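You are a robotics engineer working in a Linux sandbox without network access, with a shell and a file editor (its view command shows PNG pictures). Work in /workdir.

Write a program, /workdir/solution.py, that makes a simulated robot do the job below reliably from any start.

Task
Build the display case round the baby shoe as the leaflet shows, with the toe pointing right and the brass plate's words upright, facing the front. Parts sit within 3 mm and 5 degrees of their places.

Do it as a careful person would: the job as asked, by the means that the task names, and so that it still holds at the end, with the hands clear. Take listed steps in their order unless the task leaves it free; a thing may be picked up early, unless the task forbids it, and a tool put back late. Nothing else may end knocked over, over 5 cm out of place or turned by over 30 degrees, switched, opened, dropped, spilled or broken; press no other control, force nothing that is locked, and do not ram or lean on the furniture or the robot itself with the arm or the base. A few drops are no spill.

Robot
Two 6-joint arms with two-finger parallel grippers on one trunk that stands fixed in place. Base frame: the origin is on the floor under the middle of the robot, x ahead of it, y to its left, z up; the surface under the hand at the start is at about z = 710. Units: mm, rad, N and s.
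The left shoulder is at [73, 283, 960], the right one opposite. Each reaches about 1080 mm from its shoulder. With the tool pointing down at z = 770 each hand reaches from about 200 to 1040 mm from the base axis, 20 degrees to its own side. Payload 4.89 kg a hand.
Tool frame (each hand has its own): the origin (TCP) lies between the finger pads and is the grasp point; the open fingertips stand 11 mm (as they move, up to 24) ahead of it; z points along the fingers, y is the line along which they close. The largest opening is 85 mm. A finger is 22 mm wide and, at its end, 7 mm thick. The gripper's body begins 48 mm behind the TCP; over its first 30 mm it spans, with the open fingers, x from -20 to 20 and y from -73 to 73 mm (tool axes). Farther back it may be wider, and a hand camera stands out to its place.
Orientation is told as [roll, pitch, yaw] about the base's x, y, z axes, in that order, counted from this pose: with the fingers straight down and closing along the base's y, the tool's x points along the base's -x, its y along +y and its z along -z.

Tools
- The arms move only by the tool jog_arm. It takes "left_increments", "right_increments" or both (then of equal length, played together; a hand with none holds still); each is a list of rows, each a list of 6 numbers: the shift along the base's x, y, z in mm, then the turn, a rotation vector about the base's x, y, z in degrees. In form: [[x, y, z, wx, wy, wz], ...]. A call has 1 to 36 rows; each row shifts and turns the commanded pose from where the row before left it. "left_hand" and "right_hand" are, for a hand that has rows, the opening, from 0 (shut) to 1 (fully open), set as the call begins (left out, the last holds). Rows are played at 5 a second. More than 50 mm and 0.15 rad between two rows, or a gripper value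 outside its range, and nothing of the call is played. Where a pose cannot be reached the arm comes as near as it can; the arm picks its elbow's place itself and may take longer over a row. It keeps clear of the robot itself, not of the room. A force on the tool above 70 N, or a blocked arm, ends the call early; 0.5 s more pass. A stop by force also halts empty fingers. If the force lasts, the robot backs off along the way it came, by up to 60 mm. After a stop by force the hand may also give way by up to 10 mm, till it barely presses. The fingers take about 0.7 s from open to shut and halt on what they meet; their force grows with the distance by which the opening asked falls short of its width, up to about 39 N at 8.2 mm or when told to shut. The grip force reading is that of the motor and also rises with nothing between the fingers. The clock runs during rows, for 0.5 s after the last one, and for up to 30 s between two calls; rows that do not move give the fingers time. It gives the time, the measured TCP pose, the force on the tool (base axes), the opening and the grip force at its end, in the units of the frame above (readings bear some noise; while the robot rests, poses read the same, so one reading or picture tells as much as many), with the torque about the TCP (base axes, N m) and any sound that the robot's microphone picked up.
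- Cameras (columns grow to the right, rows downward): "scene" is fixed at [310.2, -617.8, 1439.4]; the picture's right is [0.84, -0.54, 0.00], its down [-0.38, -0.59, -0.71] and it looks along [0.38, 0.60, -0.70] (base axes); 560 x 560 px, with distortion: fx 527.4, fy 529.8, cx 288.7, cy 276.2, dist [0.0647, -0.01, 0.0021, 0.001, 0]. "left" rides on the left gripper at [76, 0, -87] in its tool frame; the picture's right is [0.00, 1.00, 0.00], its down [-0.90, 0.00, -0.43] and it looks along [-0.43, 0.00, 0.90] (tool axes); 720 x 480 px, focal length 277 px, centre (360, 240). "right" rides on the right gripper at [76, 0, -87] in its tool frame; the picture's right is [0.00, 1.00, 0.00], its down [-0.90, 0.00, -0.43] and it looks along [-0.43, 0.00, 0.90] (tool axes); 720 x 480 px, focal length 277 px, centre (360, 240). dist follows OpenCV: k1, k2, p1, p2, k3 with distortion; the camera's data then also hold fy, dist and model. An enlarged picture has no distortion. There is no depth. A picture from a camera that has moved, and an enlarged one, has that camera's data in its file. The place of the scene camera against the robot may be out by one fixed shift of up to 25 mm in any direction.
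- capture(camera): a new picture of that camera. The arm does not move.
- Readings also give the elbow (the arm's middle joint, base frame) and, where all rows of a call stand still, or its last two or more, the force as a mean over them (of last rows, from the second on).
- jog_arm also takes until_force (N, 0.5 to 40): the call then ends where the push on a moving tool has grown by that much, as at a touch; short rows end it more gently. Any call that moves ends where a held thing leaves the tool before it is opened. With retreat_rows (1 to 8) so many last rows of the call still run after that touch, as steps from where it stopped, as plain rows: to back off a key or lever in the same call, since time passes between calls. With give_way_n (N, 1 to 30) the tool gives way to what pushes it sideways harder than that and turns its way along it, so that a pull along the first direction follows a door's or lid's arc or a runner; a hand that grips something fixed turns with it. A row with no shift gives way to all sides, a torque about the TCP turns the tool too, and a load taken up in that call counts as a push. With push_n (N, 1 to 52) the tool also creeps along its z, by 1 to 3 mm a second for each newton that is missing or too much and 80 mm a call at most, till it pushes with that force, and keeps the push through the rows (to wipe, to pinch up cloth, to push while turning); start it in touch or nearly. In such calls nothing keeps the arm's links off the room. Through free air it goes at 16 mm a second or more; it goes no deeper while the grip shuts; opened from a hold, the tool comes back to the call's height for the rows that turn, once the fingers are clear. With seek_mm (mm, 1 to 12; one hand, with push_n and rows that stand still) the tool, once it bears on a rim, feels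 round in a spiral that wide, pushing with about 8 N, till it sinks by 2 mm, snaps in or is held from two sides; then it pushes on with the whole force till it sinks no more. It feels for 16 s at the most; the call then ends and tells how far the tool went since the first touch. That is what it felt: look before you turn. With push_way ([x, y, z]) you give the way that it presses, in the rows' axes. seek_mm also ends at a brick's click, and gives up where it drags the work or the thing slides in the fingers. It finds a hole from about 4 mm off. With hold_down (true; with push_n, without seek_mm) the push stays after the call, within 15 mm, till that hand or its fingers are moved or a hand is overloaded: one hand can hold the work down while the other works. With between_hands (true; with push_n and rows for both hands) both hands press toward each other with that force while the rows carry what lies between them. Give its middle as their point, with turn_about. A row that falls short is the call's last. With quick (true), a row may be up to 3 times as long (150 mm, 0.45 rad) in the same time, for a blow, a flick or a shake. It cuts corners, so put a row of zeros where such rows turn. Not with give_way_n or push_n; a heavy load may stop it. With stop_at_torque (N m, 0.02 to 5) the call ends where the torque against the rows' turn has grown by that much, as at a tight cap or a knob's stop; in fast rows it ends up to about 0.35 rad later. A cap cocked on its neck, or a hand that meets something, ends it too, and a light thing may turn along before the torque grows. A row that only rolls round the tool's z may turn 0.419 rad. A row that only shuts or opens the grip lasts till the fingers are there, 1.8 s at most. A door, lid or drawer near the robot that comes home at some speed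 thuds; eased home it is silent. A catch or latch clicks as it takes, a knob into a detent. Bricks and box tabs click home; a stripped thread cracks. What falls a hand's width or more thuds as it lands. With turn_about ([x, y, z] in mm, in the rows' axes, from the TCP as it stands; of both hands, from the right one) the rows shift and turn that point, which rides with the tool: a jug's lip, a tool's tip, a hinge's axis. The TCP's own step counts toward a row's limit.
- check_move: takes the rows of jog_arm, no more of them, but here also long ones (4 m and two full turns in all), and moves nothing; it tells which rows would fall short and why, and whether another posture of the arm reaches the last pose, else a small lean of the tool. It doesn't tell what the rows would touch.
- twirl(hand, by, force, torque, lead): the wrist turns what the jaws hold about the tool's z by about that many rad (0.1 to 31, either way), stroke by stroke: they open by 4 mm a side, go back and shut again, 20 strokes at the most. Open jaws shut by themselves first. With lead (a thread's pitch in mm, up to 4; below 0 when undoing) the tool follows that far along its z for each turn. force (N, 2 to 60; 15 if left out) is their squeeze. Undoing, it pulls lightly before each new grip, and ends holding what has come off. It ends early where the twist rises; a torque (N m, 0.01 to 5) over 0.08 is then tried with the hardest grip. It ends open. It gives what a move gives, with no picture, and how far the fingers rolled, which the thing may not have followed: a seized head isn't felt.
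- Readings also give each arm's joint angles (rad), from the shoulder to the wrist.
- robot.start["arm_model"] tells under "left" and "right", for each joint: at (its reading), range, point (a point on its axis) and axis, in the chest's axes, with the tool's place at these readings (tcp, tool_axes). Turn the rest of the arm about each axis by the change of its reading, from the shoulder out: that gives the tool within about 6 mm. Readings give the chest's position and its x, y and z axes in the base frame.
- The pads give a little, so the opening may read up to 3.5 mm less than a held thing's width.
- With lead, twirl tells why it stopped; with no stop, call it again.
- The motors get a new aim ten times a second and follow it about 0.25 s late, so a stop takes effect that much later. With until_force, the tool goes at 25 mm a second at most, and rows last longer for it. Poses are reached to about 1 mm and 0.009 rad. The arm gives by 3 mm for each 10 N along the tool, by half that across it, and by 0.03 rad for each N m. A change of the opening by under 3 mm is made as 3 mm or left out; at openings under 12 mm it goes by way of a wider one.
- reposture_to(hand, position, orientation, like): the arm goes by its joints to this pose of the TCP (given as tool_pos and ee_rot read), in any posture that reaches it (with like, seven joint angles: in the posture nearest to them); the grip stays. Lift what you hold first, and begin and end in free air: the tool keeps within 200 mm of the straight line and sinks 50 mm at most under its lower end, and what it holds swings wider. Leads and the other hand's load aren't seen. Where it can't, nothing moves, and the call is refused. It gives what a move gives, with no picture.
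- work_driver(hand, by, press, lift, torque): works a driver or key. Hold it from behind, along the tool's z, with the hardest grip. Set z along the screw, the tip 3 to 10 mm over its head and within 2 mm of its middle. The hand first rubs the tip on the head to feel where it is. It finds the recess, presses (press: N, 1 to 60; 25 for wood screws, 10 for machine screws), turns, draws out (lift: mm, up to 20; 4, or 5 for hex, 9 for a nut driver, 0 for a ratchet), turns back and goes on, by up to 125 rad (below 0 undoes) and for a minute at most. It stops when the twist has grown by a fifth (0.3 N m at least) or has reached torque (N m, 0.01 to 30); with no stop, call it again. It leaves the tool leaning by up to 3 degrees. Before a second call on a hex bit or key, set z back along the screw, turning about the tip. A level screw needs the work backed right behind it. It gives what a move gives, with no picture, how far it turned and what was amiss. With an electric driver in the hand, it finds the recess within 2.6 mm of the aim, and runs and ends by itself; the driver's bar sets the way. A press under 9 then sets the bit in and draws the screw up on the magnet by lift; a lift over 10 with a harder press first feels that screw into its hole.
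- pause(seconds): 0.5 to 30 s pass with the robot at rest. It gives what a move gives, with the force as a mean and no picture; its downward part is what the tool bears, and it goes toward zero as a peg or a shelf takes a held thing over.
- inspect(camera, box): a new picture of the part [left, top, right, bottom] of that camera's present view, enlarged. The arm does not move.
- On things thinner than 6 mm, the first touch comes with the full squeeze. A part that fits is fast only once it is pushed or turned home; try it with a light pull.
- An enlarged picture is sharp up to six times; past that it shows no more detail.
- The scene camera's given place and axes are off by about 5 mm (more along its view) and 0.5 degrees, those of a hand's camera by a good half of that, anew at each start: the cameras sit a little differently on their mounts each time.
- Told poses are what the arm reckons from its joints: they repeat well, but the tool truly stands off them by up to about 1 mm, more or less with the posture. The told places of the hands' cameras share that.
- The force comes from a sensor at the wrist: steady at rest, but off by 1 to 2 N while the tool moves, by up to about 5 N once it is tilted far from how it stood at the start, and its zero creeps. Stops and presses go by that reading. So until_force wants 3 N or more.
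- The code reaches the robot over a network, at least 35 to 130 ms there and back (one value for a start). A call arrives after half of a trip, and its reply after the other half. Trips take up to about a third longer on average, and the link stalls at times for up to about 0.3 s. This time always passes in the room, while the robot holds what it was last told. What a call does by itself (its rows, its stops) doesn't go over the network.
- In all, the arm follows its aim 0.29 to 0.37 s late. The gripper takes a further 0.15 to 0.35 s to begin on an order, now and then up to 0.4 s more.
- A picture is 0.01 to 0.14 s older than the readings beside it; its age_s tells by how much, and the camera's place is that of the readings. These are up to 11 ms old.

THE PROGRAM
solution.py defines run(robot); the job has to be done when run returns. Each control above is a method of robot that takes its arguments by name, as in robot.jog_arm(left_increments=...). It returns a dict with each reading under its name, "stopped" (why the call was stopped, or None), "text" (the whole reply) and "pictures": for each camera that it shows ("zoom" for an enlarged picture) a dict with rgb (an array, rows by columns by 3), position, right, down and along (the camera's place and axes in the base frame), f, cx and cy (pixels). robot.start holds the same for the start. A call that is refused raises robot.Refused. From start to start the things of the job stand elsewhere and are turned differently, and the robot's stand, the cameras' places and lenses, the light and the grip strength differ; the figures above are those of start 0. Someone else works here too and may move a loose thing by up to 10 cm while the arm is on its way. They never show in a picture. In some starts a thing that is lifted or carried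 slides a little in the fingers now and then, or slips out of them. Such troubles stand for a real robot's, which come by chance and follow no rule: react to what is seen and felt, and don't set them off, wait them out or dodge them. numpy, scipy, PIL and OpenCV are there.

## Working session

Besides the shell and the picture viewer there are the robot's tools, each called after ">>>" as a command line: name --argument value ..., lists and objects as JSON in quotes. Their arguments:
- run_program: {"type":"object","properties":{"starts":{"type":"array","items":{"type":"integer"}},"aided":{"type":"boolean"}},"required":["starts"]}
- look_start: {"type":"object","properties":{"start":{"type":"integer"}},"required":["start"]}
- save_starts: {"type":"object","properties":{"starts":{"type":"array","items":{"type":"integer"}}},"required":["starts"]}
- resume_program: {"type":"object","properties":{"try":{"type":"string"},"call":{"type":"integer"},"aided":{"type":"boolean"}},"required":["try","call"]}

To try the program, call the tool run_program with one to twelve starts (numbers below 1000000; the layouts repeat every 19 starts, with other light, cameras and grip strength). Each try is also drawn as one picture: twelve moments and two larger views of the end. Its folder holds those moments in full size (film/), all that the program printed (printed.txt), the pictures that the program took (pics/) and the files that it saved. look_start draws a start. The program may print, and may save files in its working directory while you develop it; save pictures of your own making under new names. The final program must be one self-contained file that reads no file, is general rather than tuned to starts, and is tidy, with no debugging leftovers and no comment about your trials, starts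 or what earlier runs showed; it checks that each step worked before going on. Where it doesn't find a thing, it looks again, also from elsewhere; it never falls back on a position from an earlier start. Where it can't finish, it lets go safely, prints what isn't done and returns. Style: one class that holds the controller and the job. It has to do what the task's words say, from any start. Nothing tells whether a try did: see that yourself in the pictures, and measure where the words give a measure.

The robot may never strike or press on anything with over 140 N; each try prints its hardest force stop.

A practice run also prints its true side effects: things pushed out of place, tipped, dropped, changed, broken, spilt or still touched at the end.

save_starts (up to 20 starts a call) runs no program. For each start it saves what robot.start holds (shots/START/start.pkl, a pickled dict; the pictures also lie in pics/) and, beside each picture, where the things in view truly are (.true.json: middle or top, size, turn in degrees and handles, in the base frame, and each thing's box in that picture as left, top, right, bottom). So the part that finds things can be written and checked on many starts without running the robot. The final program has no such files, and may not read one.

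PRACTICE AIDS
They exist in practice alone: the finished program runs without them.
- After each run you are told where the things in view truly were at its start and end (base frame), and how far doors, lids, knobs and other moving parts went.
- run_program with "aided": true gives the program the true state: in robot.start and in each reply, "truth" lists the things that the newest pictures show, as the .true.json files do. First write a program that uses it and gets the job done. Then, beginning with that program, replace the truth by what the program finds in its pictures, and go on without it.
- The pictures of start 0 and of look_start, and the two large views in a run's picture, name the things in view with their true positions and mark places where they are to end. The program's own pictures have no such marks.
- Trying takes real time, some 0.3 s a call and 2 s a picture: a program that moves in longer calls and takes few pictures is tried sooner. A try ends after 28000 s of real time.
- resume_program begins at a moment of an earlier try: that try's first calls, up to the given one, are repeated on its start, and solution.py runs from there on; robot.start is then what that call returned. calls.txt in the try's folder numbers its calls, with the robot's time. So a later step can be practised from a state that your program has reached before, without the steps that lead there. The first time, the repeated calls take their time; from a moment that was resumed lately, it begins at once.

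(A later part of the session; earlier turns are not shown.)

>>> run_program --starts '[312,313,314,315,316,317,318,319,320,321,322,323]' --aided true

```text
start 312: the program ran to its end; ended at 2531 s after 1244 calls; force stops 0; side effects: none; picture: runs/035_start312/film.png
truly, at the start (base frame, mm): stone plinth middle [820.0, -233.0, 727.0], turned -108.0 degrees; felt pad middle [690.0, 46.0, 727.0], turned -97.0 degrees; baby shoe middle [663.0, -397.0, 743.0], turned 166.0 degrees; corner post middle [774.0, 162.0, 768.0], turned -97.0 degrees; corner post middle [767.0, 102.0, 768.0], turned -97.0 degrees; corner post middle [760.0, 43.0, 768.0], turned -97.0 degrees; corner post middle [753.0, -17.0, 768.0], turned -97.0 degrees; back panel middle [930.0, 73.0, 767.0], turned -97.0 degrees; long pane middle [880.0, 79.0, 767.0], turned -97.0 degrees; short pane middle [835.0, 124.0, 767.0], turned -97.0 degrees; short pane middle [821.0, 5.0, 767.0], turned -97.0 degrees; case lid middle [817.0, -498.0, 741.0], turned -97.0 degrees; brass plate middle [615.0, -545.0, 734.0], turned -97.0 degrees; case lid board middle [738.0, -488.0, 722.0], turned -97.0 degrees; right desk drawer middle [693.0, -372.0, 615.0], slid to 0.0 (shut 0.0, open 260.0); pane board middle [803.0, 68.0, 722.0], turned -97.0 degrees
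truly, at the end (base frame, mm): stone plinth middle [689.0, -186.0, 727.0], turned -108.0 degrees; felt pad middle [697.0, -188.0, 743.0], turned -108.0 degrees; baby shoe middle [697.0, -189.0, 777.0], turned -108.0 degrees; corner post middle [676.0, -89.0, 784.0], turned -108.0 degrees; corner post middle [622.0, -257.0, 784.0], turned -108.0 degrees; corner post middle [771.0, -120.0, 784.0], turned -108.0 degrees; corner post middle [718.0, -288.0, 784.0], turned -108.0 degrees; back panel middle [744.0, -204.0, 783.0], turned -107.0 degrees; long pane middle [649.0, -173.0, 783.0], turned -108.0 degrees; short pane middle [683.0, 88.0, 719.0], turned -132.0 degrees; short pane middle [670.0, -272.0, 783.0], turned -18.0 degrees; case lid middle [817.0, -498.0, 741.0], turned -97.0 degrees; brass plate middle [622.0, -165.0, 750.0], turned -108.0 degrees; case lid board middle [738.0, -489.0, 722.0], turned -97.0 degrees
truly, parts that move: right desk drawer slides from 0 (shut) to 260 (open) mm: 0 at the start, 0 to 0 on the way, 0 at the end; left desk drawer slides from 0 (shut) to 260 (open) mm: 0 at the start, 0 to 0 on the way, 0 at the end
Not fitted: left pane, lid. Last trouble: the left pane is not between the jaws.

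start 313: the program ran to its end; ended at 1717 s after 894 calls; force stops 0; side effects: none; picture: runs/035_start313/film.png
truly, at the start (base frame, mm): stone plinth middle [874.0, 16.0, 727.0], turned -86.0 degrees; felt pad middle [714.0, 280.0, 727.0], turned -88.0 degrees; baby shoe middle [748.0, -194.0, 743.0], turned 39.0 degrees; corner post middle [781.0, 407.0, 768.0], turned -88.0 degrees; corner post middle [782.0, 347.0, 768.0], turned -88.0 degrees; corner post middle [784.0, 287.0, 768.0], turned -88.0 degrees; corner post middle [786.0, 227.0, 768.0], turned -88.0 degrees; back panel middle [948.0, 342.0, 767.0], turned -88.0 degrees; long pane middle [898.0, 340.0, 767.0], turned -88.0 degrees; short pane middle [847.0, 379.0, 767.0], turned -88.0 degrees; short pane middle [850.0, 259.0, 767.0], turned -88.0 degrees; case lid middle [915.0, -248.0, 741.0], turned -85.0 degrees; brass plate middle [727.0, -335.0, 734.0], turned -85.0 degrees; case lid board middle [836.0, -255.0, 722.0], turned -85.0 degrees; right desk drawer middle [778.0, -133.0, 615.0], slid to 0.0 (shut 0.0, open 260.0); pane board middle [823.0, 318.0, 722.0], turned -88.0 degrees
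truly, at the end (base frame, mm): stone plinth middle [823.0, 19.0, 727.0], turned -86.0 degrees; felt pad middle [831.0, 19.0, 743.0], turned -86.0 degrees; baby shoe middle [832.0, 18.0, 777.0], turned -87.0 degrees; corner post middle [775.0, 104.0, 784.0], turned -87.0 degrees; corner post middle [788.0, -72.0, 784.0], turned -87.0 degrees; corner post middle [875.0, 111.0, 784.0], turned -84.0 degrees; corner post middle [888.0, -65.0, 784.0], turned -86.0 degrees; back panel middle [882.0, 23.0, 783.0], turned -86.0 degrees; long pane middle [781.0, 16.0, 783.0], turned -86.0 degrees; short pane middle [940.0, 143.0, 711.0], turned 16.0 degrees; short pane middle [838.0, -69.0, 783.0], turned 4.0 degrees; case lid middle [916.0, -249.0, 741.0], turned -85.0 degrees; brass plate middle [754.0, 15.0, 750.0], turned -86.0 degrees
truly, parts that move: right desk drawer slides from 0 (shut) to 260 (open) mm: 0 at the start, 0 to 0 on the way, 0 at the end; left desk drawer slides from 0 (shut) to 260 (open) mm: 0 at the start, 0 to 0 on the way, 0 at the end
Not fitted: left pane, lid. Last trouble: the left pane lies where no grip can take it.

start 314: the program ran to its end; ended at 2286 s after 1136 calls; force stops 0; side effects: none; picture: runs/035_start314/film.png
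truly, at the start (base frame, mm): stone plinth middle [777.0, -108.0, 727.0], turned -95.0 degrees; felt pad middle [639.0, 168.0, 727.0], turned -96.0 degrees; baby shoe middle [622.0, -269.0, 743.0], turned -89.0 degrees; corner post middle [721.0, 286.0, 768.0], turned -96.0 degrees; corner post middle [715.0, 226.0, 768.0], turned -96.0 degrees; corner post middle [709.0, 166.0, 768.0], turned -96.0 degrees; corner post middle [703.0, 107.0, 768.0], turned -96.0 degrees; back panel middle [878.0, 199.0, 767.0], turned -96.0 degrees; long pane middle [828.0, 204.0, 767.0], turned -96.0 degrees; short pane middle [783.0, 249.0, 767.0], turned -96.0 degrees; short pane middle [770.0, 130.0, 767.0], turned -96.0 degrees; case lid middle [774.0, -373.0, 741.0], turned -96.0 degrees; brass plate middle [573.0, -423.0, 734.0], turned -96.0 degrees; pane board middle [752.0, 192.0, 722.0], turned -96.0 degrees; case lid board middle [695.0, -365.0, 722.0], turned -96.0 degrees; black tin lid middle [855.0, 374.0, 727.0], turned -97.0 degrees
truly, at the end (base frame, mm): stone plinth middle [756.0, -105.0, 727.0], turned -95.0 degrees; felt pad middle [764.0, -105.0, 743.0], turned -95.0 degrees; baby shoe middle [764.0, -105.0, 777.0], turned -95.0 degrees; corner post middle [722.0, -13.0, 784.0], turned -95.0 degrees; corner post middle [706.0, -188.0, 784.0], turned -95.0 degrees; corner post middle [821.0, -22.0, 784.0], turned -95.0 degrees; corner post middle [805.0, -197.0, 784.0], turned -95.0 degrees; back panel middle [813.0, -110.0, 783.0], turned -95.0 degrees; long pane middle [714.0, -100.0, 783.0], turned -95.0 degrees; short pane middle [772.0, -17.0, 783.0], turned -5.0 degrees; short pane middle [756.0, -193.0, 783.0], turned -5.0 degrees; case lid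 middle [764.0, -105.0, 845.0], turned -95.0 degrees; brass plate middle [686.0, -98.0, 750.0], turned -95.0 degrees; case lid board middle [695.0, -366.0, 722.0], turned -96.0 degrees
truly, parts that move: right desk drawer slides from 0 (shut) to 260 (open) mm: 0 at the start, 0 to 0 on the way, 0 at the end; left desk drawer slides from 0 (shut) to 260 (open) mm: 0 at the start, 0 to 0 on the way, 0 at the end

start 315: the program ran to its end; ended at 2987 s after 1367 calls; force stops 0; side effects: none; picture: runs/035_start315/film.png
truly, at the start (base frame, mm): stone plinth middle [783.0, 3.0, 727.0], turned -93.0 degrees; felt pad middle [662.0, 255.0, 727.0], turned -93.0 degrees; baby shoe middle [680.0, -196.0, 743.0], turned -65.0 degrees; corner post middle [738.0, 376.0, 768.0], turned -93.0 degrees; corner post middle [735.0, 316.0, 768.0], turned -93.0 degrees; corner post middle [732.0, 257.0, 768.0], turned -93.0 degrees; corner post middle [729.0, 197.0, 768.0], turned -93.0 degrees; back panel middle [899.0, 298.0, 767.0], turned -93.0 degrees; long pane middle [849.0, 300.0, 767.0], turned -93.0 degrees; short pane middle [801.0, 343.0, 767.0], turned -93.0 degrees; short pane middle [795.0, 223.0, 767.0], turned -93.0 degrees; case lid middle [810.0, -268.0, 741.0], turned -88.0 degrees; brass plate middle [617.0, -344.0, 734.0], turned -88.0 degrees; case lid board middle [730.0, -271.0, 722.0], turned -88.0 degrees; right desk drawer middle [691.0, -162.0, 615.0], slid to 0.0 (shut 0.0, open 260.0); pane board middle [773.0, 284.0, 722.0], turned -93.0 degrees
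truly, at the end (base frame, mm): stone plinth middle [783.0, 3.0, 727.0], turned -93.0 degrees; felt pad middle [791.0, 3.0, 743.0], turned -93.0 degrees; baby shoe middle [793.0, 3.0, 777.0], turned -94.0 degrees; corner post middle [746.0, 93.0, 784.0], turned -93.0 degrees; corner post middle [737.0, -82.0, 784.0], turned -93.0 degrees; corner post middle [846.0, 88.0, 784.0], turned -93.0 degrees; corner post middle [837.0, -87.0, 784.0], turned -93.0 degrees; back panel middle [893.0, 303.0, 767.0], turned -93.0 degrees; long pane middle [843.0, 298.0, 741.0], turned -93.0 degrees; short pane middle [787.0, 349.0, 767.0], turned -93.0 degrees; short pane middle [780.0, 229.0, 767.0], turned -93.0 degrees; case lid middle [810.0, -268.0, 741.0], turned -88.0 degrees; brass plate middle [713.0, 7.0, 750.0], turned -93.0 degrees; pane board middle [763.0, 290.0, 722.0], turned -93.0 degrees; black tin lid middle [862.0, 480.0, 727.0], turned -92.0 degrees; black polish tin middle [862.0, 480.0, 719.0], turned -92.0 degrees
truly, parts that move: right desk drawer slides from 0 (shut) to 260 (open) mm: 0 at the start, 0 to 0 on the way, 0 at the end; left desk drawer slides from 0 (shut) to 260 (open) mm: 0 at the start, 0 to 0 on the way, 0 at the end
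ne 1864, in f
    if _t0[-1]-_t0[0]>CAP: raise TimeoutError('dev cap')
                           ^^^^^^^^^^^^^^^^^^^^^^^^^^^^^
TimeoutError: dev cap

start 316: the program ran to its end; ended at 3055 s after 1233 calls; force stops 0; side effects: none; picture: runs/035_start316/film.png
truly, at the start (base frame, mm): stone plinth middle [891.0, -45.0, 727.0], turned -94.0 degrees; felt pad middle [775.0, 209.0, 727.0], turned -94.0 degrees; baby shoe middle [775.0, -228.0, 743.0], turned -21.0 degrees; corner post middle [854.0, 329.0, 768.0], turned -94.0 degrees; corner post middle [849.0, 269.0, 768.0], turned -94.0 degrees; corner post middle [845.0, 209.0, 768.0], turned -94.0 degrees; corner post middle [840.0, 149.0, 768.0], turned -94.0 degrees; back panel middle [1013.0, 247.0, 767.0], turned -94.0 degrees; long pane middle [963.0, 250.0, 767.0], turned -94.0 degrees; short pane middle [916.0, 294.0, 767.0], turned -94.0 degrees; short pane middle [907.0, 174.0, 767.0], turned -94.0 degrees; case lid middle [917.0, -309.0, 741.0], turned -92.0 degrees; brass plate middle [720.0, -374.0, 734.0], turned -92.0 degrees; case lid board middle [837.0, -307.0, 722.0], turned -92.0 degrees
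truly, at the end (base frame, mm): stone plinth middle [801.0, -33.0, 727.0], turned -95.0 degrees; felt pad middle [775.0, 209.0, 727.0], turned -94.0 degrees; baby shoe middle [775.0, -228.0, 743.0], turned -21.0 degrees; corner post middle [854.0, 329.0, 768.0], turned -94.0 degrees; corner post middle [849.0, 269.0, 768.0], turned -94.0 degrees; corner post middle [845.0, 209.0, 768.0], turned -94.0 degrees; corner post middle [840.0, 149.0, 768.0], turned -94.0 degrees; back panel middle [1013.0, 247.0, 767.0], turned -94.0 degrees; long pane middle [963.0, 250.0, 767.0], turned -94.0 degrees; short pane middle [916.0, 294.0, 767.0], turned -94.0 degrees; short pane middle [907.0, 174.0, 767.0], turned -94.0 degrees; case lid middle [917.0, -309.0, 741.0], turned -92.0 degrees; brass plate middle [732.0, -27.0, 750.0], turned -94.0 degrees; case lid board middle [837.0, -307.0, 722.0], turned -92.0 degrees; display case leaflet middle [1178.0, -252.0, 843.0], turned -98.0 degrees; right desk drawer middle [795.0, -209.0, 615.0], slid to 0.0 (shut 0.0, open 260.0)
truly, parts that move: right desk drawer slides from 0 (shut) to 260 (open) mm: 0 at the start, 0 to 0 on the way, 0 at the end; left desk drawer slides from 0 (shut) to 260 (open) mm: 0 at the start, 0 to 0 on the way, 0 at the end
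ne 1864, in f
    if _t0[-1]-_t0[0]>CAP: raise TimeoutError('dev cap')
                           ^^^^^^^^^^^^^^^^^^^^^^^^^^^^^
TimeoutError: dev cap

start 317: the program ran to its end; ended at 1890 s after 943 calls; force stops 0; side effects: none; picture: runs/035_start317/film.png
truly, at the start (base frame, mm): stone plinth middle [832.0, -152.0, 727.0], turned -92.0 degrees; felt pad middle [706.0, 98.0, 727.0], turned -92.0 degrees; baby shoe middle [718.0, -377.0, 743.0], turned 115.0 degrees; corner post middle [781.0, 221.0, 768.0], turned -92.0 degrees; corner post middle [779.0, 161.0, 768.0], turned -92.0 degrees; corner post middle [777.0, 101.0, 768.0], turned -92.0 degrees; corner post middle [774.0, 41.0, 768.0], turned -92.0 degrees; back panel middle [943.0, 144.0, 767.0], turned -92.0 degrees; long pane middle [893.0, 146.0, 767.0], turned -92.0 degrees; short pane middle [845.0, 188.0, 767.0], turned -92.0 degrees; short pane middle [840.0, 68.0, 767.0], turned -92.0 degrees; case lid middle [859.0, -421.0, 741.0], turned -90.0 degrees; brass plate middle [664.0, -492.0, 734.0], turned -90.0 degrees; case lid board middle [779.0, -422.0, 722.0], turned -90.0 degrees; right desk drawer middle [742.0, -318.0, 615.0], slid to 0.0 (shut 0.0, open 260.0)
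truly, at the end (base frame, mm): stone plinth middle [712.0, -146.0, 727.0], turned -92.0 degrees; felt pad middle [721.0, -147.0, 743.0], turned -92.0 degrees; baby shoe middle [720.0, -147.0, 777.0], turned -93.0 degrees; corner post middle [674.0, -56.0, 784.0], turned -93.0 degrees; corner post middle [667.0, -233.0, 784.0], turned 88.0 degrees; corner post middle [774.0, -61.0, 784.0], turned -92.0 degrees; corner post middle [767.0, -236.0, 784.0], turned -93.0 degrees; back panel middle [771.0, -149.0, 783.0], turned -92.0 degrees; long pane middle [670.0, -145.0, 783.0], turned -93.0 degrees; short pane middle [778.0, 144.0, 719.0], turned -84.0 degrees; short pane middle [717.0, -235.0, 783.0], turned -2.0 degrees; case lid middle [859.0, -421.0, 741.0], turned -90.0 degrees; brass plate middle [642.0, -143.0, 750.0], turned -92.0 degrees
truly, parts that move: right desk drawer slides from 0 (shut) to 260 (open) mm: 0 at the start, 0 to 0 on the way, 0 at the end; left desk drawer slides from 0 (shut) to 260 (open) mm: 0 at the start, 0 to 0 on the way, 0 at the end
Not fitted: left pane, lid. Last trouble: the left pane lies where no grip can take it.

start 318: the program ran to its end; ended at 1320 s after 704 calls; force stops 0; side effects: none; picture: runs/035_start318/film.png
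truly, at the start (base frame, mm): stone plinth middle [785.0, 44.0, 727.0], turned -96.0 degrees; felt pad middle [610.0, 301.0, 727.0], turned -88.0 degrees; baby shoe middle [676.0, -177.0, 743.0], turned 117.0 degrees; corner post middle [675.0, 428.0, 768.0], turned -88.0 degrees; corner post middle [677.0, 369.0, 768.0], turned -88.0 degrees; corner post middle [679.0, 309.0, 768.0], turned -88.0 degrees; corner post middle [682.0, 249.0, 768.0], turned -88.0 degrees; back panel middle [843.0, 364.0, 767.0], turned -88.0 degrees; long pane middle [793.0, 362.0, 767.0], turned -88.0 degrees; short pane middle [741.0, 401.0, 767.0], turned -88.0 degrees; short pane middle [745.0, 281.0, 767.0], turned -88.0 degrees; case lid middle [818.0, -217.0, 741.0], turned -88.0 degrees; brass plate middle [625.0, -294.0, 734.0], turned -88.0 degrees; pane board middle [718.0, 340.0, 722.0], turned -88.0 degrees; case lid board middle [738.0, -220.0, 722.0], turned -88.0 degrees; right desk drawer middle [675.0, -112.0, 615.0], slid to 0.0 (shut 0.0, open 260.0)
truly, at the end (base frame, mm): stone plinth middle [785.0, 44.0, 727.0], turned -96.0 degrees; felt pad middle [793.0, 43.0, 743.0], turned -96.0 degrees; baby shoe middle [793.0, 44.0, 777.0], turned -96.0 degrees; corner post middle [753.0, 136.0, 784.0], turned -96.0 degrees; corner post middle [734.0, -39.0, 784.0], turned -96.0 degrees; corner post middle [852.0, 125.0, 784.0], turned -95.0 degrees; corner post middle [833.0, -50.0, 784.0], turned -96.0 degrees; back panel middle [843.0, 38.0, 783.0], turned -96.0 degrees; long pane middle [743.0, 49.0, 783.0], turned -96.0 degrees; short pane middle [803.0, 131.0, 783.0], turned -6.0 degrees; short pane middle [784.0, -44.0, 783.0], turned -6.0 degrees; case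 lid middle [794.0, 43.0, 846.0], turned -96.0 degrees; brass plate middle [715.0, 53.0, 750.0], turned -96.0 degrees; black tin lid middle [778.0, 523.0, 727.0], turned -96.0 degrees
truly, parts that move: right desk drawer slides from 0 (shut) to 260 (open) mm: 0 at the start, 0 to 0 on the way, 0 at the end; left desk drawer slides from 0 (shut) to 260 (open) mm: 0 at the start, 0 to 0 on the way, 0 at the end

start 319: the program ran to its end; ended at 1292 s after 666 calls; force stops 0; side effects: none; picture: runs/035_start319/film.png
truly, at the start (base frame, mm): stone plinth middle [726.0, -130.0, 727.0], turned -97.0 degrees; felt pad middle [594.0, 144.0, 727.0], turned -95.0 degrees; baby shoe middle [572.0, -318.0, 743.0], turned 6.0 degrees; corner post middle [674.0, 262.0, 768.0], turned -95.0 degrees; corner post middle [669.0, 202.0, 768.0], turned -95.0 degrees; corner post middle [664.0, 143.0, 768.0], turned -95.0 degrees; corner post middle [659.0, 83.0, 768.0], turned -95.0 degrees; back panel middle [832.0, 178.0, 767.0], turned -95.0 degrees; long pane middle [783.0, 183.0, 767.0], turned -95.0 degrees; short pane middle [736.0, 227.0, 767.0], turned -95.0 degrees; short pane middle [726.0, 107.0, 767.0], turned -95.0 degrees; case lid middle [719.0, -393.0, 741.0], turned -90.0 degrees; brass plate middle [525.0, -464.0, 734.0], turned -90.0 degrees; pane board middle [706.0, 169.0, 722.0], turned -95.0 degrees; black tin lid middle [800.0, 347.0, 727.0], turned -109.0 degrees; black polish tin middle [800.0, 347.0, 719.0], turned -109.0 degrees
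truly, at the end (base frame, mm): stone plinth middle [726.0, -130.0, 727.0], turned -97.0 degrees; felt pad middle [734.0, -131.0, 743.0], turned -97.0 degrees; baby shoe middle [735.0, -132.0, 777.0], turned -97.0 degrees; corner post middle [694.0, -38.0, 784.0], turned -97.0 degrees; corner post middle [674.0, -213.0, 784.0], turned -97.0 degrees; corner post middle [794.0, -49.0, 784.0], turned -97.0 degrees; corner post middle [773.0, -224.0, 784.0], turned -97.0 degrees; back panel middle [783.0, -137.0, 783.0], turned -96.0 degrees; long pane middle [684.0, -126.0, 783.0], turned 83.0 degrees; short pane middle [744.0, -44.0, 783.0], turned -6.0 degrees; short pane middle [723.0, -219.0, 783.0], turned -6.0 degrees; case lid middle [734.0, -131.0, 845.0], turned -97.0 degrees; brass plate middle [656.0, -121.0, 750.0], turned -97.0 degrees; case lid board middle [639.0, -394.0, 722.0], turned -90.0 degrees
truly, parts that move: right desk drawer slides from 0 (shut) to 260 (open) mm: 0 at the start, 0 to 0 on the way, 0 at the end; left desk drawer slides from 0 (shut) to 260 (open) mm: 0 at the start, 0 to 0 on the way, 0 at the end

start 320: the program ran to its end; ended at 1548 s after 753 calls; force stops 0; side effects: none; picture: runs/035_start320/film.png
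truly, at the start (base frame, mm): stone plinth middle [786.0, -151.0, 727.0], turned -98.0 degrees; felt pad middle [677.0, 114.0, 727.0], turned -97.0 degrees; baby shoe middle [645.0, -355.0, 743.0], turned -77.0 degrees; corner post middle [761.0, 230.0, 768.0], turned -97.0 degrees; corner post middle [754.0, 170.0, 768.0], turned -97.0 degrees; corner post middle [747.0, 111.0, 768.0], turned -97.0 degrees; corner post middle [740.0, 51.0, 768.0], turned -97.0 degrees; back panel middle [917.0, 141.0, 767.0], turned -97.0 degrees; long pane middle [867.0, 147.0, 767.0], turned -97.0 degrees; short pane middle [822.0, 193.0, 767.0], turned -97.0 degrees; short pane middle [808.0, 73.0, 767.0], turned -97.0 degrees; case lid middle [789.0, -430.0, 741.0], turned -92.0 degrees; brass plate middle [591.0, -493.0, 734.0], turned -92.0 degrees; pane board middle [791.0, 136.0, 722.0], turned -97.0 degrees; case lid board middle [709.0, -427.0, 722.0], turned -92.0 degrees; black tin lid middle [910.0, 300.0, 727.0], turned -103.0 degrees
truly, at the end (base frame, mm): stone plinth middle [727.0, -143.0, 727.0], turned -98.0 degrees; felt pad middle [734.0, -145.0, 743.0], turned -98.0 degrees; baby shoe middle [735.0, -144.0, 777.0], turned -99.0 degrees; corner post middle [698.0, -51.0, 784.0], turned -99.0 degrees; corner post middle [672.0, -225.0, 784.0], turned -98.0 degrees; corner post middle [797.0, -65.0, 784.0], turned -9.0 degrees; corner post middle [771.0, -239.0, 784.0], turned -99.0 degrees; back panel middle [784.0, -152.0, 783.0], turned -98.0 degrees; long pane middle [685.0, -137.0, 783.0], turned -99.0 degrees; short pane middle [748.0, -58.0, 783.0], turned -8.0 degrees; short pane middle [722.0, -232.0, 783.0], turned -8.0 degrees; case lid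 middle [735.0, -145.0, 846.0], turned -99.0 degrees; brass plate middle [657.0, -133.0, 750.0], turned -98.0 degrees; case lid board middle [709.0, -427.0, 722.0], turned -92.0 degrees
truly, parts that move: right desk drawer slides from 0 (shut) to 260 (open) mm: 0 at the start, 0 to 0 on the way, 0 at the end; left desk drawer slides from 0 (shut) to 260 (open) mm: 0 at the start, 0 to 0 on the way, 0 at the end

start 321: the program ran to its end; ended at 1347 s after 694 calls; force stops 0; side effects: none; picture: runs/035_start321/film.png
truly, at the start (base frame, mm): stone plinth middle [742.0, -76.0, 727.0], turned -92.0 degrees; felt pad middle [606.0, 181.0, 727.0], turned -92.0 degrees; baby shoe middle [618.0, -260.0, 743.0], turned -166.0 degrees; corner post middle [680.0, 304.0, 768.0], turned -92.0 degrees; corner post middle [678.0, 244.0, 768.0], turned -92.0 degrees; corner post middle [676.0, 184.0, 768.0], turned -92.0 degrees; corner post middle [674.0, 124.0, 768.0], turned -92.0 degrees; back panel middle [843.0, 228.0, 767.0], turned -92.0 degrees; long pane middle [793.0, 230.0, 767.0], turned -92.0 degrees; short pane middle [744.0, 271.0, 767.0], turned -92.0 degrees; short pane middle [740.0, 151.0, 767.0], turned -92.0 degrees; case lid middle [768.0, -352.0, 741.0], turned -88.0 degrees; brass plate middle [575.0, -430.0, 734.0], turned -88.0 degrees; pane board middle [717.0, 212.0, 722.0], turned -92.0 degrees; left desk drawer middle [660.0, 264.0, 615.0], slid to 0.0 (shut 0.0, open 260.0); black tin lid middle [820.0, 401.0, 727.0], turned -84.0 degrees
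truly, at the end (base frame, mm): stone plinth middle [742.0, -76.0, 727.0], turned -92.0 degrees; felt pad middle [750.0, -77.0, 743.0], turned -92.0 degrees; baby shoe middle [750.0, -77.0, 777.0], turned -92.0 degrees; corner post middle [702.0, 13.0, 784.0], turned -92.0 degrees; corner post middle [697.0, -163.0, 784.0], turned -92.0 degrees; corner post middle [802.0, 10.0, 784.0], turned -93.0 degrees; corner post middle [797.0, -166.0, 784.0], turned -91.0 degrees; back panel middle [800.0, -78.0, 783.0], turned -92.0 degrees; long pane middle [699.0, -75.0, 783.0], turned 88.0 degrees; short pane middle [753.0, 12.0, 783.0], turned -1.0 degrees; short pane middle [748.0, -165.0, 783.0], turned -1.0 degrees; case lid middle [750.0, -77.0, 846.0], turned -92.0 degrees; brass plate middle [672.0, -74.0, 750.0], turned -92.0 degrees; case lid board middle [688.0, -355.0, 722.0], turned -88.0 degrees
truly, parts that move: left desk drawer slides from 0 (shut) to 260 (open) mm: 0 at the start, 0 to 0 on the way, 0 at the end; right desk drawer slides from 0 (shut) to 260 (open) mm: 0 at the start, 0 to 0 on the way, 0 at the end

start 322: the program ran to its end; ended at 1806 s after 907 calls; force stops 0; side effects: none; picture: runs/035_start322/film.png
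truly, at the start (base frame, mm): stone plinth middle [803.0, -14.0, 727.0], turned -86.0 degrees; felt pad middle [659.0, 251.0, 727.0], turned -92.0 degrees; baby shoe middle [667.0, -233.0, 743.0], turned 165.0 degrees; corner post middle [734.0, 374.0, 768.0], turned -92.0 degrees; corner post middle [731.0, 314.0, 768.0], turned -92.0 degrees; corner post middle [729.0, 254.0, 768.0], turned -92.0 degrees; corner post middle [727.0, 194.0, 768.0], turned -92.0 degrees; back panel middle [896.0, 298.0, 767.0], turned -92.0 degrees; long pane middle [846.0, 300.0, 767.0], turned -92.0 degrees; short pane middle [797.0, 342.0, 767.0], turned -92.0 degrees; short pane middle [793.0, 222.0, 767.0], turned -92.0 degrees; case lid middle [816.0, -288.0, 741.0], turned -95.0 degrees; brass plate middle [615.0, -341.0, 734.0], turned -95.0 degrees; pane board middle [770.0, 283.0, 722.0], turned -92.0 degrees; case lid board middle [736.0, -281.0, 722.0], turned -95.0 degrees; left desk drawer middle [714.0, 335.0, 615.0], slid to 0.0 (shut 0.0, open 260.0)
truly, at the end (base frame, mm): stone plinth middle [803.0, -14.0, 727.0], turned -86.0 degrees; felt pad middle [811.0, -13.0, 743.0], turned -86.0 degrees; baby shoe middle [811.0, -13.0, 777.0], turned -86.0 degrees; corner post middle [755.0, 71.0, 784.0], turned -86.0 degrees; corner post middle [766.0, -105.0, 784.0], turned -86.0 degrees; corner post middle [854.0, 78.0, 784.0], turned -87.0 degrees; corner post middle [867.0, -98.0, 784.0], turned 3.0 degrees; back panel middle [860.0, -10.0, 783.0], turned -86.0 degrees; long pane middle [761.0, -16.0, 783.0], turned 94.0 degrees; short pane middle [855.0, 168.0, 719.0], turned -64.0 degrees; short pane middle [816.0, -101.0, 783.0], turned 4.0 degrees; case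 lid middle [816.0, -288.0, 741.0], turned -95.0 degrees; brass plate middle [733.0, -18.0, 750.0], turned -86.0 degrees
truly, parts that move: left desk drawer slides from 0 (shut) to 260 (open) mm: 0 at the start, 0 to 0 on the way, 0 at the end; right desk drawer slides from 0 (shut) to 260 (open) mm: 0 at the start, 0 to 0 on the way, 0 at the end
Not fitted: left pane, lid. Last trouble: the left pane lies where no grip can take it.

start 323: the program ran to its end; ended at 1525 s after 773 calls; force stops 0; side effects: none; picture: runs/035_start323/film.png
truly, at the start (base frame, mm): stone plinth middle [769.0, 0.0, 727.0], turned -89.0 degrees; felt pad middle [586.0, 251.0, 727.0], turned -89.0 degrees; baby shoe middle [595.0, -200.0, 743.0], turned 103.0 degrees; corner post middle [654.0, 377.0, 768.0], turned -89.0 degrees; corner post middle [655.0, 317.0, 768.0], turned -89.0 degrees; corner post middle [656.0, 257.0, 768.0], turned -89.0 degrees; corner post middle [657.0, 197.0, 768.0], turned -89.0 degrees; back panel middle [820.0, 309.0, 767.0], turned -89.0 degrees; long pane middle [770.0, 309.0, 767.0], turned -89.0 degrees; short pane middle [719.0, 348.0, 767.0], turned -89.0 degrees; short pane middle [721.0, 228.0, 767.0], turned -89.0 degrees; case lid middle [762.0, -262.0, 741.0], turned -80.0 degrees; brass plate middle [581.0, -363.0, 734.0], turned -80.0 degrees; pane board middle [695.0, 287.0, 722.0], turned -89.0 degrees; black tin lid middle [782.0, 476.0, 727.0], turned -100.0 degrees; black polish tin middle [782.0, 476.0, 719.0], turned -100.0 degrees
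truly, at the end (base frame, mm): stone plinth middle [769.0, 0.0, 727.0], turned -89.0 degrees; felt pad middle [777.0, 0.0, 743.0], turned -89.0 degrees; baby shoe middle [777.0, 0.0, 777.0], turned -89.0 degrees; corner post middle [727.0, 88.0, 784.0], turned -89.0 degrees; corner post middle [728.0, -88.0, 784.0], turned -88.0 degrees; corner post middle [827.0, 89.0, 784.0], turned -89.0 degrees; corner post middle [828.0, -87.0, 784.0], turned 0.0 degrees; back panel middle [828.0, 1.0, 783.0], turned -90.0 degrees; long pane middle [727.0, 0.0, 783.0], turned -90.0 degrees; short pane middle [777.0, 89.0, 783.0], turned 1.0 degrees; short pane middle [778.0, -88.0, 783.0], turned 1.0 degrees; case lid middle [777.0, 0.0, 845.0], turned -90.0 degrees; brass plate middle [700.0, -1.0, 750.0], turned -89.0 degrees; bar of soap middle [745.0, 618.0, 734.0], turned -95.0 degrees; soap dish middle [745.0, 618.0, 722.0], turned -95.0 degrees
truly, parts that move: right desk drawer slides from 0 (shut) to 260 (open) mm: 0 at the start, 0 to 0 on the way, 0 at the end; left desk drawer slides from 0 (shut) to 260 (open) mm: 0 at the start, 0 to 0 on the way, 0 at the end
```

```bash
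cd /workdir && for s in 312 313 315 316 317 322; do echo "== $s"; grep "^!!\|^DROP\|^< locate\|^< plan_re.* cost" runs/035_start$s/log.txt | cut -c1-150 | uniq | awk '{k=$0; sub(/c[0-9]+/,"",k); gsub(/\.[0-9]/,"",k); if(!(k in s)){s[k]=1; print}}' | tail -14; done
```

```text
== 312
< plan_rescue left cost 13.1 rank 10.0 skew 36 hand [606.1 112.6 733.5 | y-134.5 t53.4] -> [803.7 92.1 839.5 | y-96.8 t0.5] part [807.6 127.3 720.4 | 
< locate True [713.4 56.3 719.6 | y-53.3 t89.1] fitted=False
< plan_rescue left cost 16.8 rank 10.0 skew 36 hand [607.0 111.6 733.6 | y45.7 t53.4] -> [812.1 160.4 840.4 | y-96.8 t0.5] part [807.7 127.1 720.7 | y
!! c906 the left pane has something in the fingers' way
< locate True [713.5 56.2 719.5 | y123.6 t89.1] fitted=False
< locate True [649.4 -173.6 734.7 | y-17.8 t0.3] fitted=True
< plan_rescue left cost 17.1 rank 10.0 skew 36 hand [607.1 111.7 733.6 | y-134.3 t53.4] -> [804.0 92.0 840.0 | y-96.8 t0.6] part [807.6 127.4 721.0 | 
< locate True [714.5 55.9 719.6 | y-56.2 t89.2] fitted=False
< plan_rescue left cost 20.8 rank 10.0 skew 36 hand [608.0 110.5 733.4 | y46.1 t53.5] -> [811.9 160.3 840.9 | y-96.7 t0.6] part [807.3 127.2 721.2 | y
< locate True [644.6 123.0 719.7 | y140.5 t89.2] fitted=False
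< plan_rescue left cost 21.1 rank 10.0 skew 36 hand [608.9 108.9 733.5 | y-133.5 t53.6] -> [803.9 91.6 840.5 | y-96.7 t0.7] part [807.1 127.0 721.4 | 
< locate True [717.6 54.8 719.4 | y-56.8 t88.7] fitted=False
< locate True [717.6 54.8 719.8 | y-57.2 t89.3] fitted=False
< plan_rescue left cost 24.8 rank 10.0 skew 36 hand [610.2 107.9 734.0 | y47.0 t53.5] -> [812.0 160.3 841.5 | y-96.7 t0.8] part [807.1 127.3 721.9 | y
== 313
< locate True [760.4 -216.0 718.3 | y124.3 t0.3] fitted=False
DROP left pane row 13 of 24 [834.7 192.7 786.0 | y64.3 t0.3]
!! c545 the way of the left pane was cut short
< locate True [875.0 159.3 750.1 | y44.1 t89.9] fitted=False
< plan_rescue left cost 4.9 rank 2.0 skew 0 hand [871.2 160.9 753.7 | y-71.6 t51.9] -> [846.1 375.1 820.8 | y-88.3 t45.3] part [845.9 378.7 718.7 | y1
!! c605 the left pane is not between the jaws
< locate True [926.2 189.8 711.7 | y-98.3 t89.7] fitted=False
!! c650 the left pane lies where no grip can take it
< locate True [953.5 94.7 710.5 | y91.6 t89.2] fitted=False
< locate True [926.3 189.8 712.1 | y-141.7 t89.7] fitted=False
< locate True [781.5 15.9 734.6 | y-175.7 t0.3] fitted=True
< locate True [926.3 189.9 711.7 | y91.6 t89.7] fitted=False
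< locate True [926.2 189.8 711.9 | y70.7 t89.7] fitted=False
< locate True [926.3 189.8 711.6 | y97.4 t89.7] fitted=False
== 315
!! c943 the left board is not where it should be
< plan_rescue left cost 6.0 rank 3.2 skew 0 hand [840.3 400.5 771.8 | y-64.0 t50.3] -> [777.5 435.8 779.4 | y-89.7 t45.0] part [778.0 343.1 719.8 | y0
!! c974 the long pane is not between the jaws
< locate True [841.9 303.8 719.1 | y-179.7 t24.8] fitted=False
< locate True [779.1 343.9 720.3 | y-179.7 t5.9] fitted=False
< plan_rescue left cost 12.1 rank 7.8 skew 36 hand [854.3 400.6 778.2 | y-56.2 t53.2] -> [827.9 403.4 779.8 | y-89.8 t59.9] part [828.4 303.3 719.9 | 
!! c1081 the long pane has something in the fingers' way
< locate True [841.5 304.1 720.8 | y-179.9 t25.6] fitted=False
< plan_rescue left cost 9.9 rank 6.3 skew 24 hand [859.9 399.6 781.2 | y111.7 t41.0] -> [828.3 400.0 784.4 | y90.2 t44.8] part [828.7 303.0 819.2 | y-
< locate True [849.2 305.6 721.1 | y177.1 t26.7] fitted=False
< locate True [791.3 349.7 720.1 | y-2.6 t5.8] fitted=False
< locate True [785.5 229.8 720.5 | y-2.9 t5.9] fitted=False
< plan_rescue left cost 11.9 rank 7.8 skew 36 hand [870.0 401.9 777.7 | y-54.8 t51.4] -> [832.9 407.1 780.7 | y-92.7 t59.8] part [828.2 307.4 720.6 | 
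!! c1367 dev cap
== 316
!! c37 the plinth is not seen alike from all sides by the left camera
!! c96 the felt pad is not where it should be
< locate False  fitted=False
!! c318 the felt pad is nowhere to be seen
< locate True [917.3 -380.5 707.6 | y-88.5 t12.3] fitted=False
!! c774 the left board is not where it should be
!! c820 the felt pad lies where no grip can take it
< locate True [917.0 -380.9 709.7 | y-89.2 t11.2] fitted=False
< locate True [916.8 -380.7 710.6 | y-89.1 t12.0] fitted=False
!! c1233 dev cap
== 317
!! c346 the way of the front right post was cut short
< locate True [713.0 -21.9 727.4 | y168.2 t90.0] fitted=False
< plan_rescue left cost 3.6 rank 1.2 skew 0 hand [726.2 43.5 744.5 | y78.0 t45.0] -> [688.5 -368.2 785.3 | y-29.4 t45.1] part [703.4 -377.1 718.1 | y-
< locate True [703.7 -377.9 718.0 | y-119.7 t0.1] fitted=False
DROP left pane row 4 of 24 [827.7 154.9 769.8 | y9.8 t0.3]
!! c618 the way of the left pane was cut short
< locate True [728.4 139.7 720.0 | y29.8 t89.8] fitted=False
!! c671 the left pane lies where no grip can take it
< locate True [827.0 148.9 719.7 | y-78.6 t90.0] fitted=False
< locate True [827.0 148.8 719.4 | y111.4 t89.9] fitted=False
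< locate True [826.7 149.2 718.8 | y-9.5 t89.3] fitted=False
< locate True [670.4 -145.1 734.2 | y177.4 t0.2] fitted=True
< locate True [826.9 149.0 718.9 | y165.3 t89.4] fitted=False
< locate True [827.0 148.9 719.0 | y144.4 t89.6] fitted=False
== 322
< locate True [663.4 231.2 717.5 | y-151.5 t0.1] fitted=False
DROP long pane row 14 of 26 [811.2 169.5 868.3 | y0.3 t0.4]
!! c418 the way of the long pane was cut short
< locate True [809.7 163.0 727.0 | y-179.0 t6.2] fitted=False
< locate True [810.6 -13.2 732.1 | y3.6 t0.9] fitted=True
DROP left pane row 7 of 23 [801.2 244.3 769.0 | y32.2 t0.0]
!! c618 the way of the left pane was cut short
< locate True [899.4 189.5 718.3 | y31.7 t89.4] fitted=False
!! c671 the left pane lies where no grip can take it
< locate True [899.3 189.8 718.6 | y9.1 t89.5] fitted=False
< locate True [899.6 189.2 718.2 | y174.6 t89.4] fitted=False
< locate True [899.8 188.8 718.1 | y179.5 t89.4] fitted=False
< locate True [899.2 189.6 718.5 | y-161.9 t89.4] fitted=False
< locate True [810.7 145.7 719.2 | y70.4 t89.8] fitted=False
```

```bash
cd /workdir && grep -v "^    c" runs/035_start316/log.txt | head -88 | cut -c1-150
```

```text
> find plinth c0
  #1 ok  plinth s=0.95 n=1136 p=0.98 [898.8 -53.1 736.7 | y-4.4 t0.2] 
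> survey right c5
> calibrate right c5
  #2 ok  plinth s=0.97 n=1124 p=0.98 [899.4 -52.5 736.9 | y-4.5 t0.3] [ 0.5  0.6  0.2 -0.1  0.  -0.1]
  #3 ok  plinth s=0.98 n=1134 p=0.97 [899.7 -52.3 737.0 | y-4.4 t0.3] [ 0.9  0.8  0.4 -0.   0.   0. ]
  #4 ok  plinth s=0.95 n=1138 p=0.97 [904.4 -50.4 736.8 | y-4.4 t0.2] [ 5.4  3.1  0.1 -0.1 -0.1  0. ]
  #5 ok  plinth s=0.97 n=1137 p=0.97 [906.2 -46.1 736.9 | y-4.4 t0.2] [ 6.8  7.6  0.3  0.  -0.2  0. ]
  #6 ok  plinth s=0.95 n=1125 p=0.97 [906.5 -47.6 736.8 | y-4.5 t0.3] [ 7.2  6.1  0.2 -0.1 -0.3 -0.1]
  #7 ok  plinth s=0.94 n=1133 p=0.97 [903.7 -51.3 736.7 | y-4.5 t0.3] [ 4.8  2.2  0.1 -0.1 -0.1 -0.1]
< calibrate [ 5.33 -1.47  0.79 -0.18  0.2   0.13] [899.9 -45.9 735.7 | y-4.4 t0.0]
  #8 ok  right board s=0.82 n=122 p=0.85 [837.5 -307.9 719.5 | y-1.8 t0.0] 
  #9 ok  brass plate s=0.89 n=96 p=0.76 [720.6 -374.2 719.7 | y-1.8 t0.4] [ 0.2  0.1  0.2  0.  -0.4  0. ]
  #10 ok  lid s=1.00 n=248 p=0.89 [917.2 -310.9 724.6 | y-1.9 t0.1] [-0.2 -0.5  0.1 -0.1  0.  -0.1]
  #11 ok  baby shoe s=0.98 n=175 p=0.74 [776.0 -228.6 719.7 | y69.1 t0.1] 
> survey left c24
> calibrate left c24
  #12 ok  plinth s=0.71 n=1126 p=0.93 [899.3 -45.7 730.4 | y-4.9 t0.5] [-0.6  0.2 -5.3 -0.1 -0.5 -0.4]
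  #13 ok  plinth s=0.77 n=1130 p=0.95 [898.5 -42.7 730.9 | y-4.7 t0.2] [-1.6  3.1 -4.8  0.1 -0.2 -0.2]
  #14 ok  plinth s=0.88 n=1160 p=0.94 [901.8 -45.4 725.9 | y-4.8 t0.5] [ 1.9  0.7 -9.8 -0.3  0.4 -0.4]
  #15 ok  plinth s=0.84 n=1132 p=0.97 [899.8 -45.6 729.8 | y-4.3 t0.5] [-0.1  0.3 -6.   0.5 -0.3  0.1]
  #16 ok  plinth s=0.82 n=1118 p=0.97 [899.9 -46.0 729.5 | y-4.7 t0.3] [ 0.  -0.1 -6.2  0.3 -0.1 -0.2]
  #17 ok  plinth s=0.81 n=1131 p=0.94 [900.5 -44.3 729.8 | y-4.5 t0.4] [ 0.4  1.6 -5.9  0.4 -0.2 -0.1]
! calibrate: the plinth is not seen alike from all sides by the left camera
! survey: the plinth is not seen alike from all sides by the left camera
!! c37 the plinth is not seen alike from all sides by the left camera
> find plinth c37
  #18 ok  plinth s=0.94 n=1134 p=0.98 [899.8 -46.3 735.7 | y-4.5 t0.0] [-0.  -0.4 -0.1  0.   0.  -0. ]
> survey left c42
> calibrate left c42
  #19 ok  plinth s=0.69 n=1124 p=0.94 [900.9 -45.4 729.0 | y-4.6 t0.1] [ 1.   0.9 -6.6  0.1 -0.  -0.1]
  #20 ok  plinth s=0.78 n=1130 p=0.94 [899.7 -45.2 728.9 | y-4.8 t0.2] [-0.2  1.1 -6.8 -0.  -0.3 -0.3]
  #21 ok  plinth s=0.89 n=1160 p=0.94 [901.8 -44.9 726.7 | y-4.8 t0.5] [ 1.9  1.5 -9.  -0.2  0.4 -0.3]
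  #22 ok  plinth s=0.83 n=1131 p=0.97 [899.6 -46.0 729.4 | y-4.5 t0.5] [-0.2  0.2 -6.3  0.5 -0.2 -0.1]
  #23 ok  plinth s=0.82 n=1118 p=0.97 [899.9 -46.1 729.3 | y-4.7 t0.3] [ 0.1  0.2 -6.3  0.3 -0.1 -0.2]
  #24 ok  plinth s=0.84 n=1131 p=0.93 [900.8 -45.0 729.1 | y-4.5 t0.7] [ 0.9  1.3 -6.5  0.5 -0.5 -0. ]
< calibrate [-5.33  3.16 -3.59  0.03  1.63 -1.96] [900.1 -44.4 733.5 | y-2.1 t0.0]
  #25 BAD left board s=0.60 n=192 p=0.82 [885.6 244.6 717.3 | y-2.3 t0.3] 
  #26 BAD left board s=0.58 n=192 p=0.53 [874.4 245.2 717.5 | y-2.1 t0.1] 
  #27 BAD left board s=0.45 n=192 p=0.61 [915.7 243.4 717.5 | y-2.2 t0.1] 
  #28 BAD left board s=0.43 n=192 p=0.61 [915.4 243.4 717.5 | y-2.2 t0.1] 
> find left board c61
  #29 ok  left board s=0.76 n=192 p=0.73 [879.9 240.1 717.3 | y-2.2 t0.2] 
  #30 ok  felt pad s=0.89 n=204 p=0.81 [768.5 208.7 717.6 | y-2.3 t0.5] [-0.2 -0.6  0.1 -0.3  0.2 -0.1]
  #31 ok  back right post s=0.97 n=319 p=0.86 [835.7 151.9 717.4 | y-2.5 t0.4] [-0.8  0.2 -0.3  0.6  0.1 -0.3]
  #32 ok  back left post s=0.94 n=321 p=0.88 [838.2 211.6 717.4 | y-2.4 t0.4] [-0.6 -0.1 -0.1  0.5  0.1 -0.2]
  #33 ok  front right post s=0.99 n=310 p=0.87 [840.6 271.3 717.4 | y-2.3 t0.3] [-0.5 -0.3  0.2  0.5  0.1 -0.1]
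  #34 ok  front left post s=0.95 n=302 p=0.74 [843.0 330.9 717.5 | y-2.4 t0.3] [-0.4 -0.7  0.5  0.3  0.1 -0.2]
  #35 ok  long pane s=0.94 n=248 p=0.50 [953.2 255.8 717.9 | y-2.9 t0.5] [-2.4 -1.6  0.7  0.2  0.4 -0.7]
  #36 ok  back panel s=0.88 n=204 p=0.57 [1003.9 254.6 717.7 | y-2.7 t0.2] [-1.7 -0.7  0.6  0.  -0.2 -0.5]
  #37 ok  right pane s=0.88 n=220 p=0.50 [901.9 179.2 717.6 | y-2.2 t0.3] [-0.7 -0.1  0.2  0.5 -0.3  0. ]
  #38 ok  left pane s=0.78 n=215 p=0.50 [906.8 298.5 717.6 | y-2.5 t0.1] [-0.4 -0.6  0.6  0.1 -0.1 -0.3]
> review right board c74
  #39 ok  right board s=1.00 n=94 p=0.83 [837.6 -307.1 719.6 | y-1.9 t0.1] [ 0.   0.8  0.2 -0.1 -0.  -0.1]
  #40 ok  brass plate s=0.98 n=98 p=0.42 [720.4 -373.9 719.8 | y-2.1 t0.1] [-0.2 -0.6 -0.2  0.   0.4 -0.3]
  #41 ok  baby shoe s=0.99 n=159 p=0.78 [776.0 -228.0 719.8 | y69.1 t0.1] [-0.2  0.1  0.1 -0.1 -0.   0. ]
  #42 ok  lid s=0.98 n=248 p=0.88 [917.1 -309.7 724.9 | y-1.9 t0.2] [-0.2  0.5  0.2 -0.   0.   0.1]
> pull_plinth c81
  #43 ok  plinth s=0.90 n=1074 p=0.97 [899.6 -45.5 735.6 | y-4.5 t0.0] [-0.4 -1.1  2.1  0.  -0.  -2.3]
  #44 ok  plinth s=0.94 n=851 p=0.97 [899.6 -45.5 735.6 | y-4.4 t0.1] [ 0.  0.  0. -0. -0.  0.]
  #45 ok  plinth s=0.93 n=1089 p=0.92 [809.5 -33.9 735.8 | y-5.0 t0.1] [ 0.3 -3.   0.1  0.   0.  -0.6]
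> install felt pad c92
  #46 BAD felt pad s=0.60 n=126 p=0.71 [775.0 211.5 718.1 | y-2.6 t0.5] [ 6.4  3.   0.5 -0.   0.  -0.3]
! install: the felt pad is not where it should be
!! c96 the felt pad is not where it should be
> find felt pad c96
> locate felt pad c96
  round #47 6 views c109
> follow_loose c109
fol    hone s=0.891 n=1837 p=0.78 [841.7 154.1 717.9 | y-7.1 t0.6]
fol    hone s=0.894 n=1855 p=0.78 [844.0 213.9 717.5 | y-4.1 t0.7]
fol    hone s=0.883 n=1846 p=0.77 [845.7 272.6 717.8 | y-3.4 t0.2]
<ge    hone s=0.738 n=1078 p=0.85 [774.8 209.9 737.3 | y176.9 t175.2]
<ge    hone s=0.669 n=1079 p=0.84 [774.2 209.5 719.2 | y-2.5 t3.5]
<ge    hone s=0.742 n=1078 p=0.85 [773.4 209.4 719.3 | y177.1 t4.7]
<ge    hone s=0.652 n=1122 p=0.87 [773.8 212.0 731.6 | y177.5 t170.8]
<ge    hone s=0.742 n=1078 p=0.86 [775.7 212.0 734.0 | y176.9 t177.7]
<ge    hone s=0.666 n=1078 p=0.81 [774.7 207.4 737.2 | y-2.1 t175.6]
<ge    hone s=0.737 n=1078 p=0.85 [773.4 209.4 719.3 | y-3.2 t4.8]
<ge    hone s=0.670 n=1122 p=0.87 [776.8 211.5 713.6 | y177.4 t9.5]
<ge    hone s=0.684 n=1078 p=0.86 [774.1 209.2 718.2 | y-3.5 t3.2]
< locate False  fitted=False
> locate felt pad c109
  round #48 6 views c122
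> follow_loose c122
fol    hone s=0.813 n=1861 p=0.83 [843.7 152.4 718.4 | y-3.8 t0.3]
fol    hone s=0.806 n=1805 p=0.80 [845.8 210.6 719.1 | y-7.7 t0.6]
fol    hone s=0.786 n=1878 p=0.77 [848.4 270.4 718.4 | y-3.9 t1.3]
```

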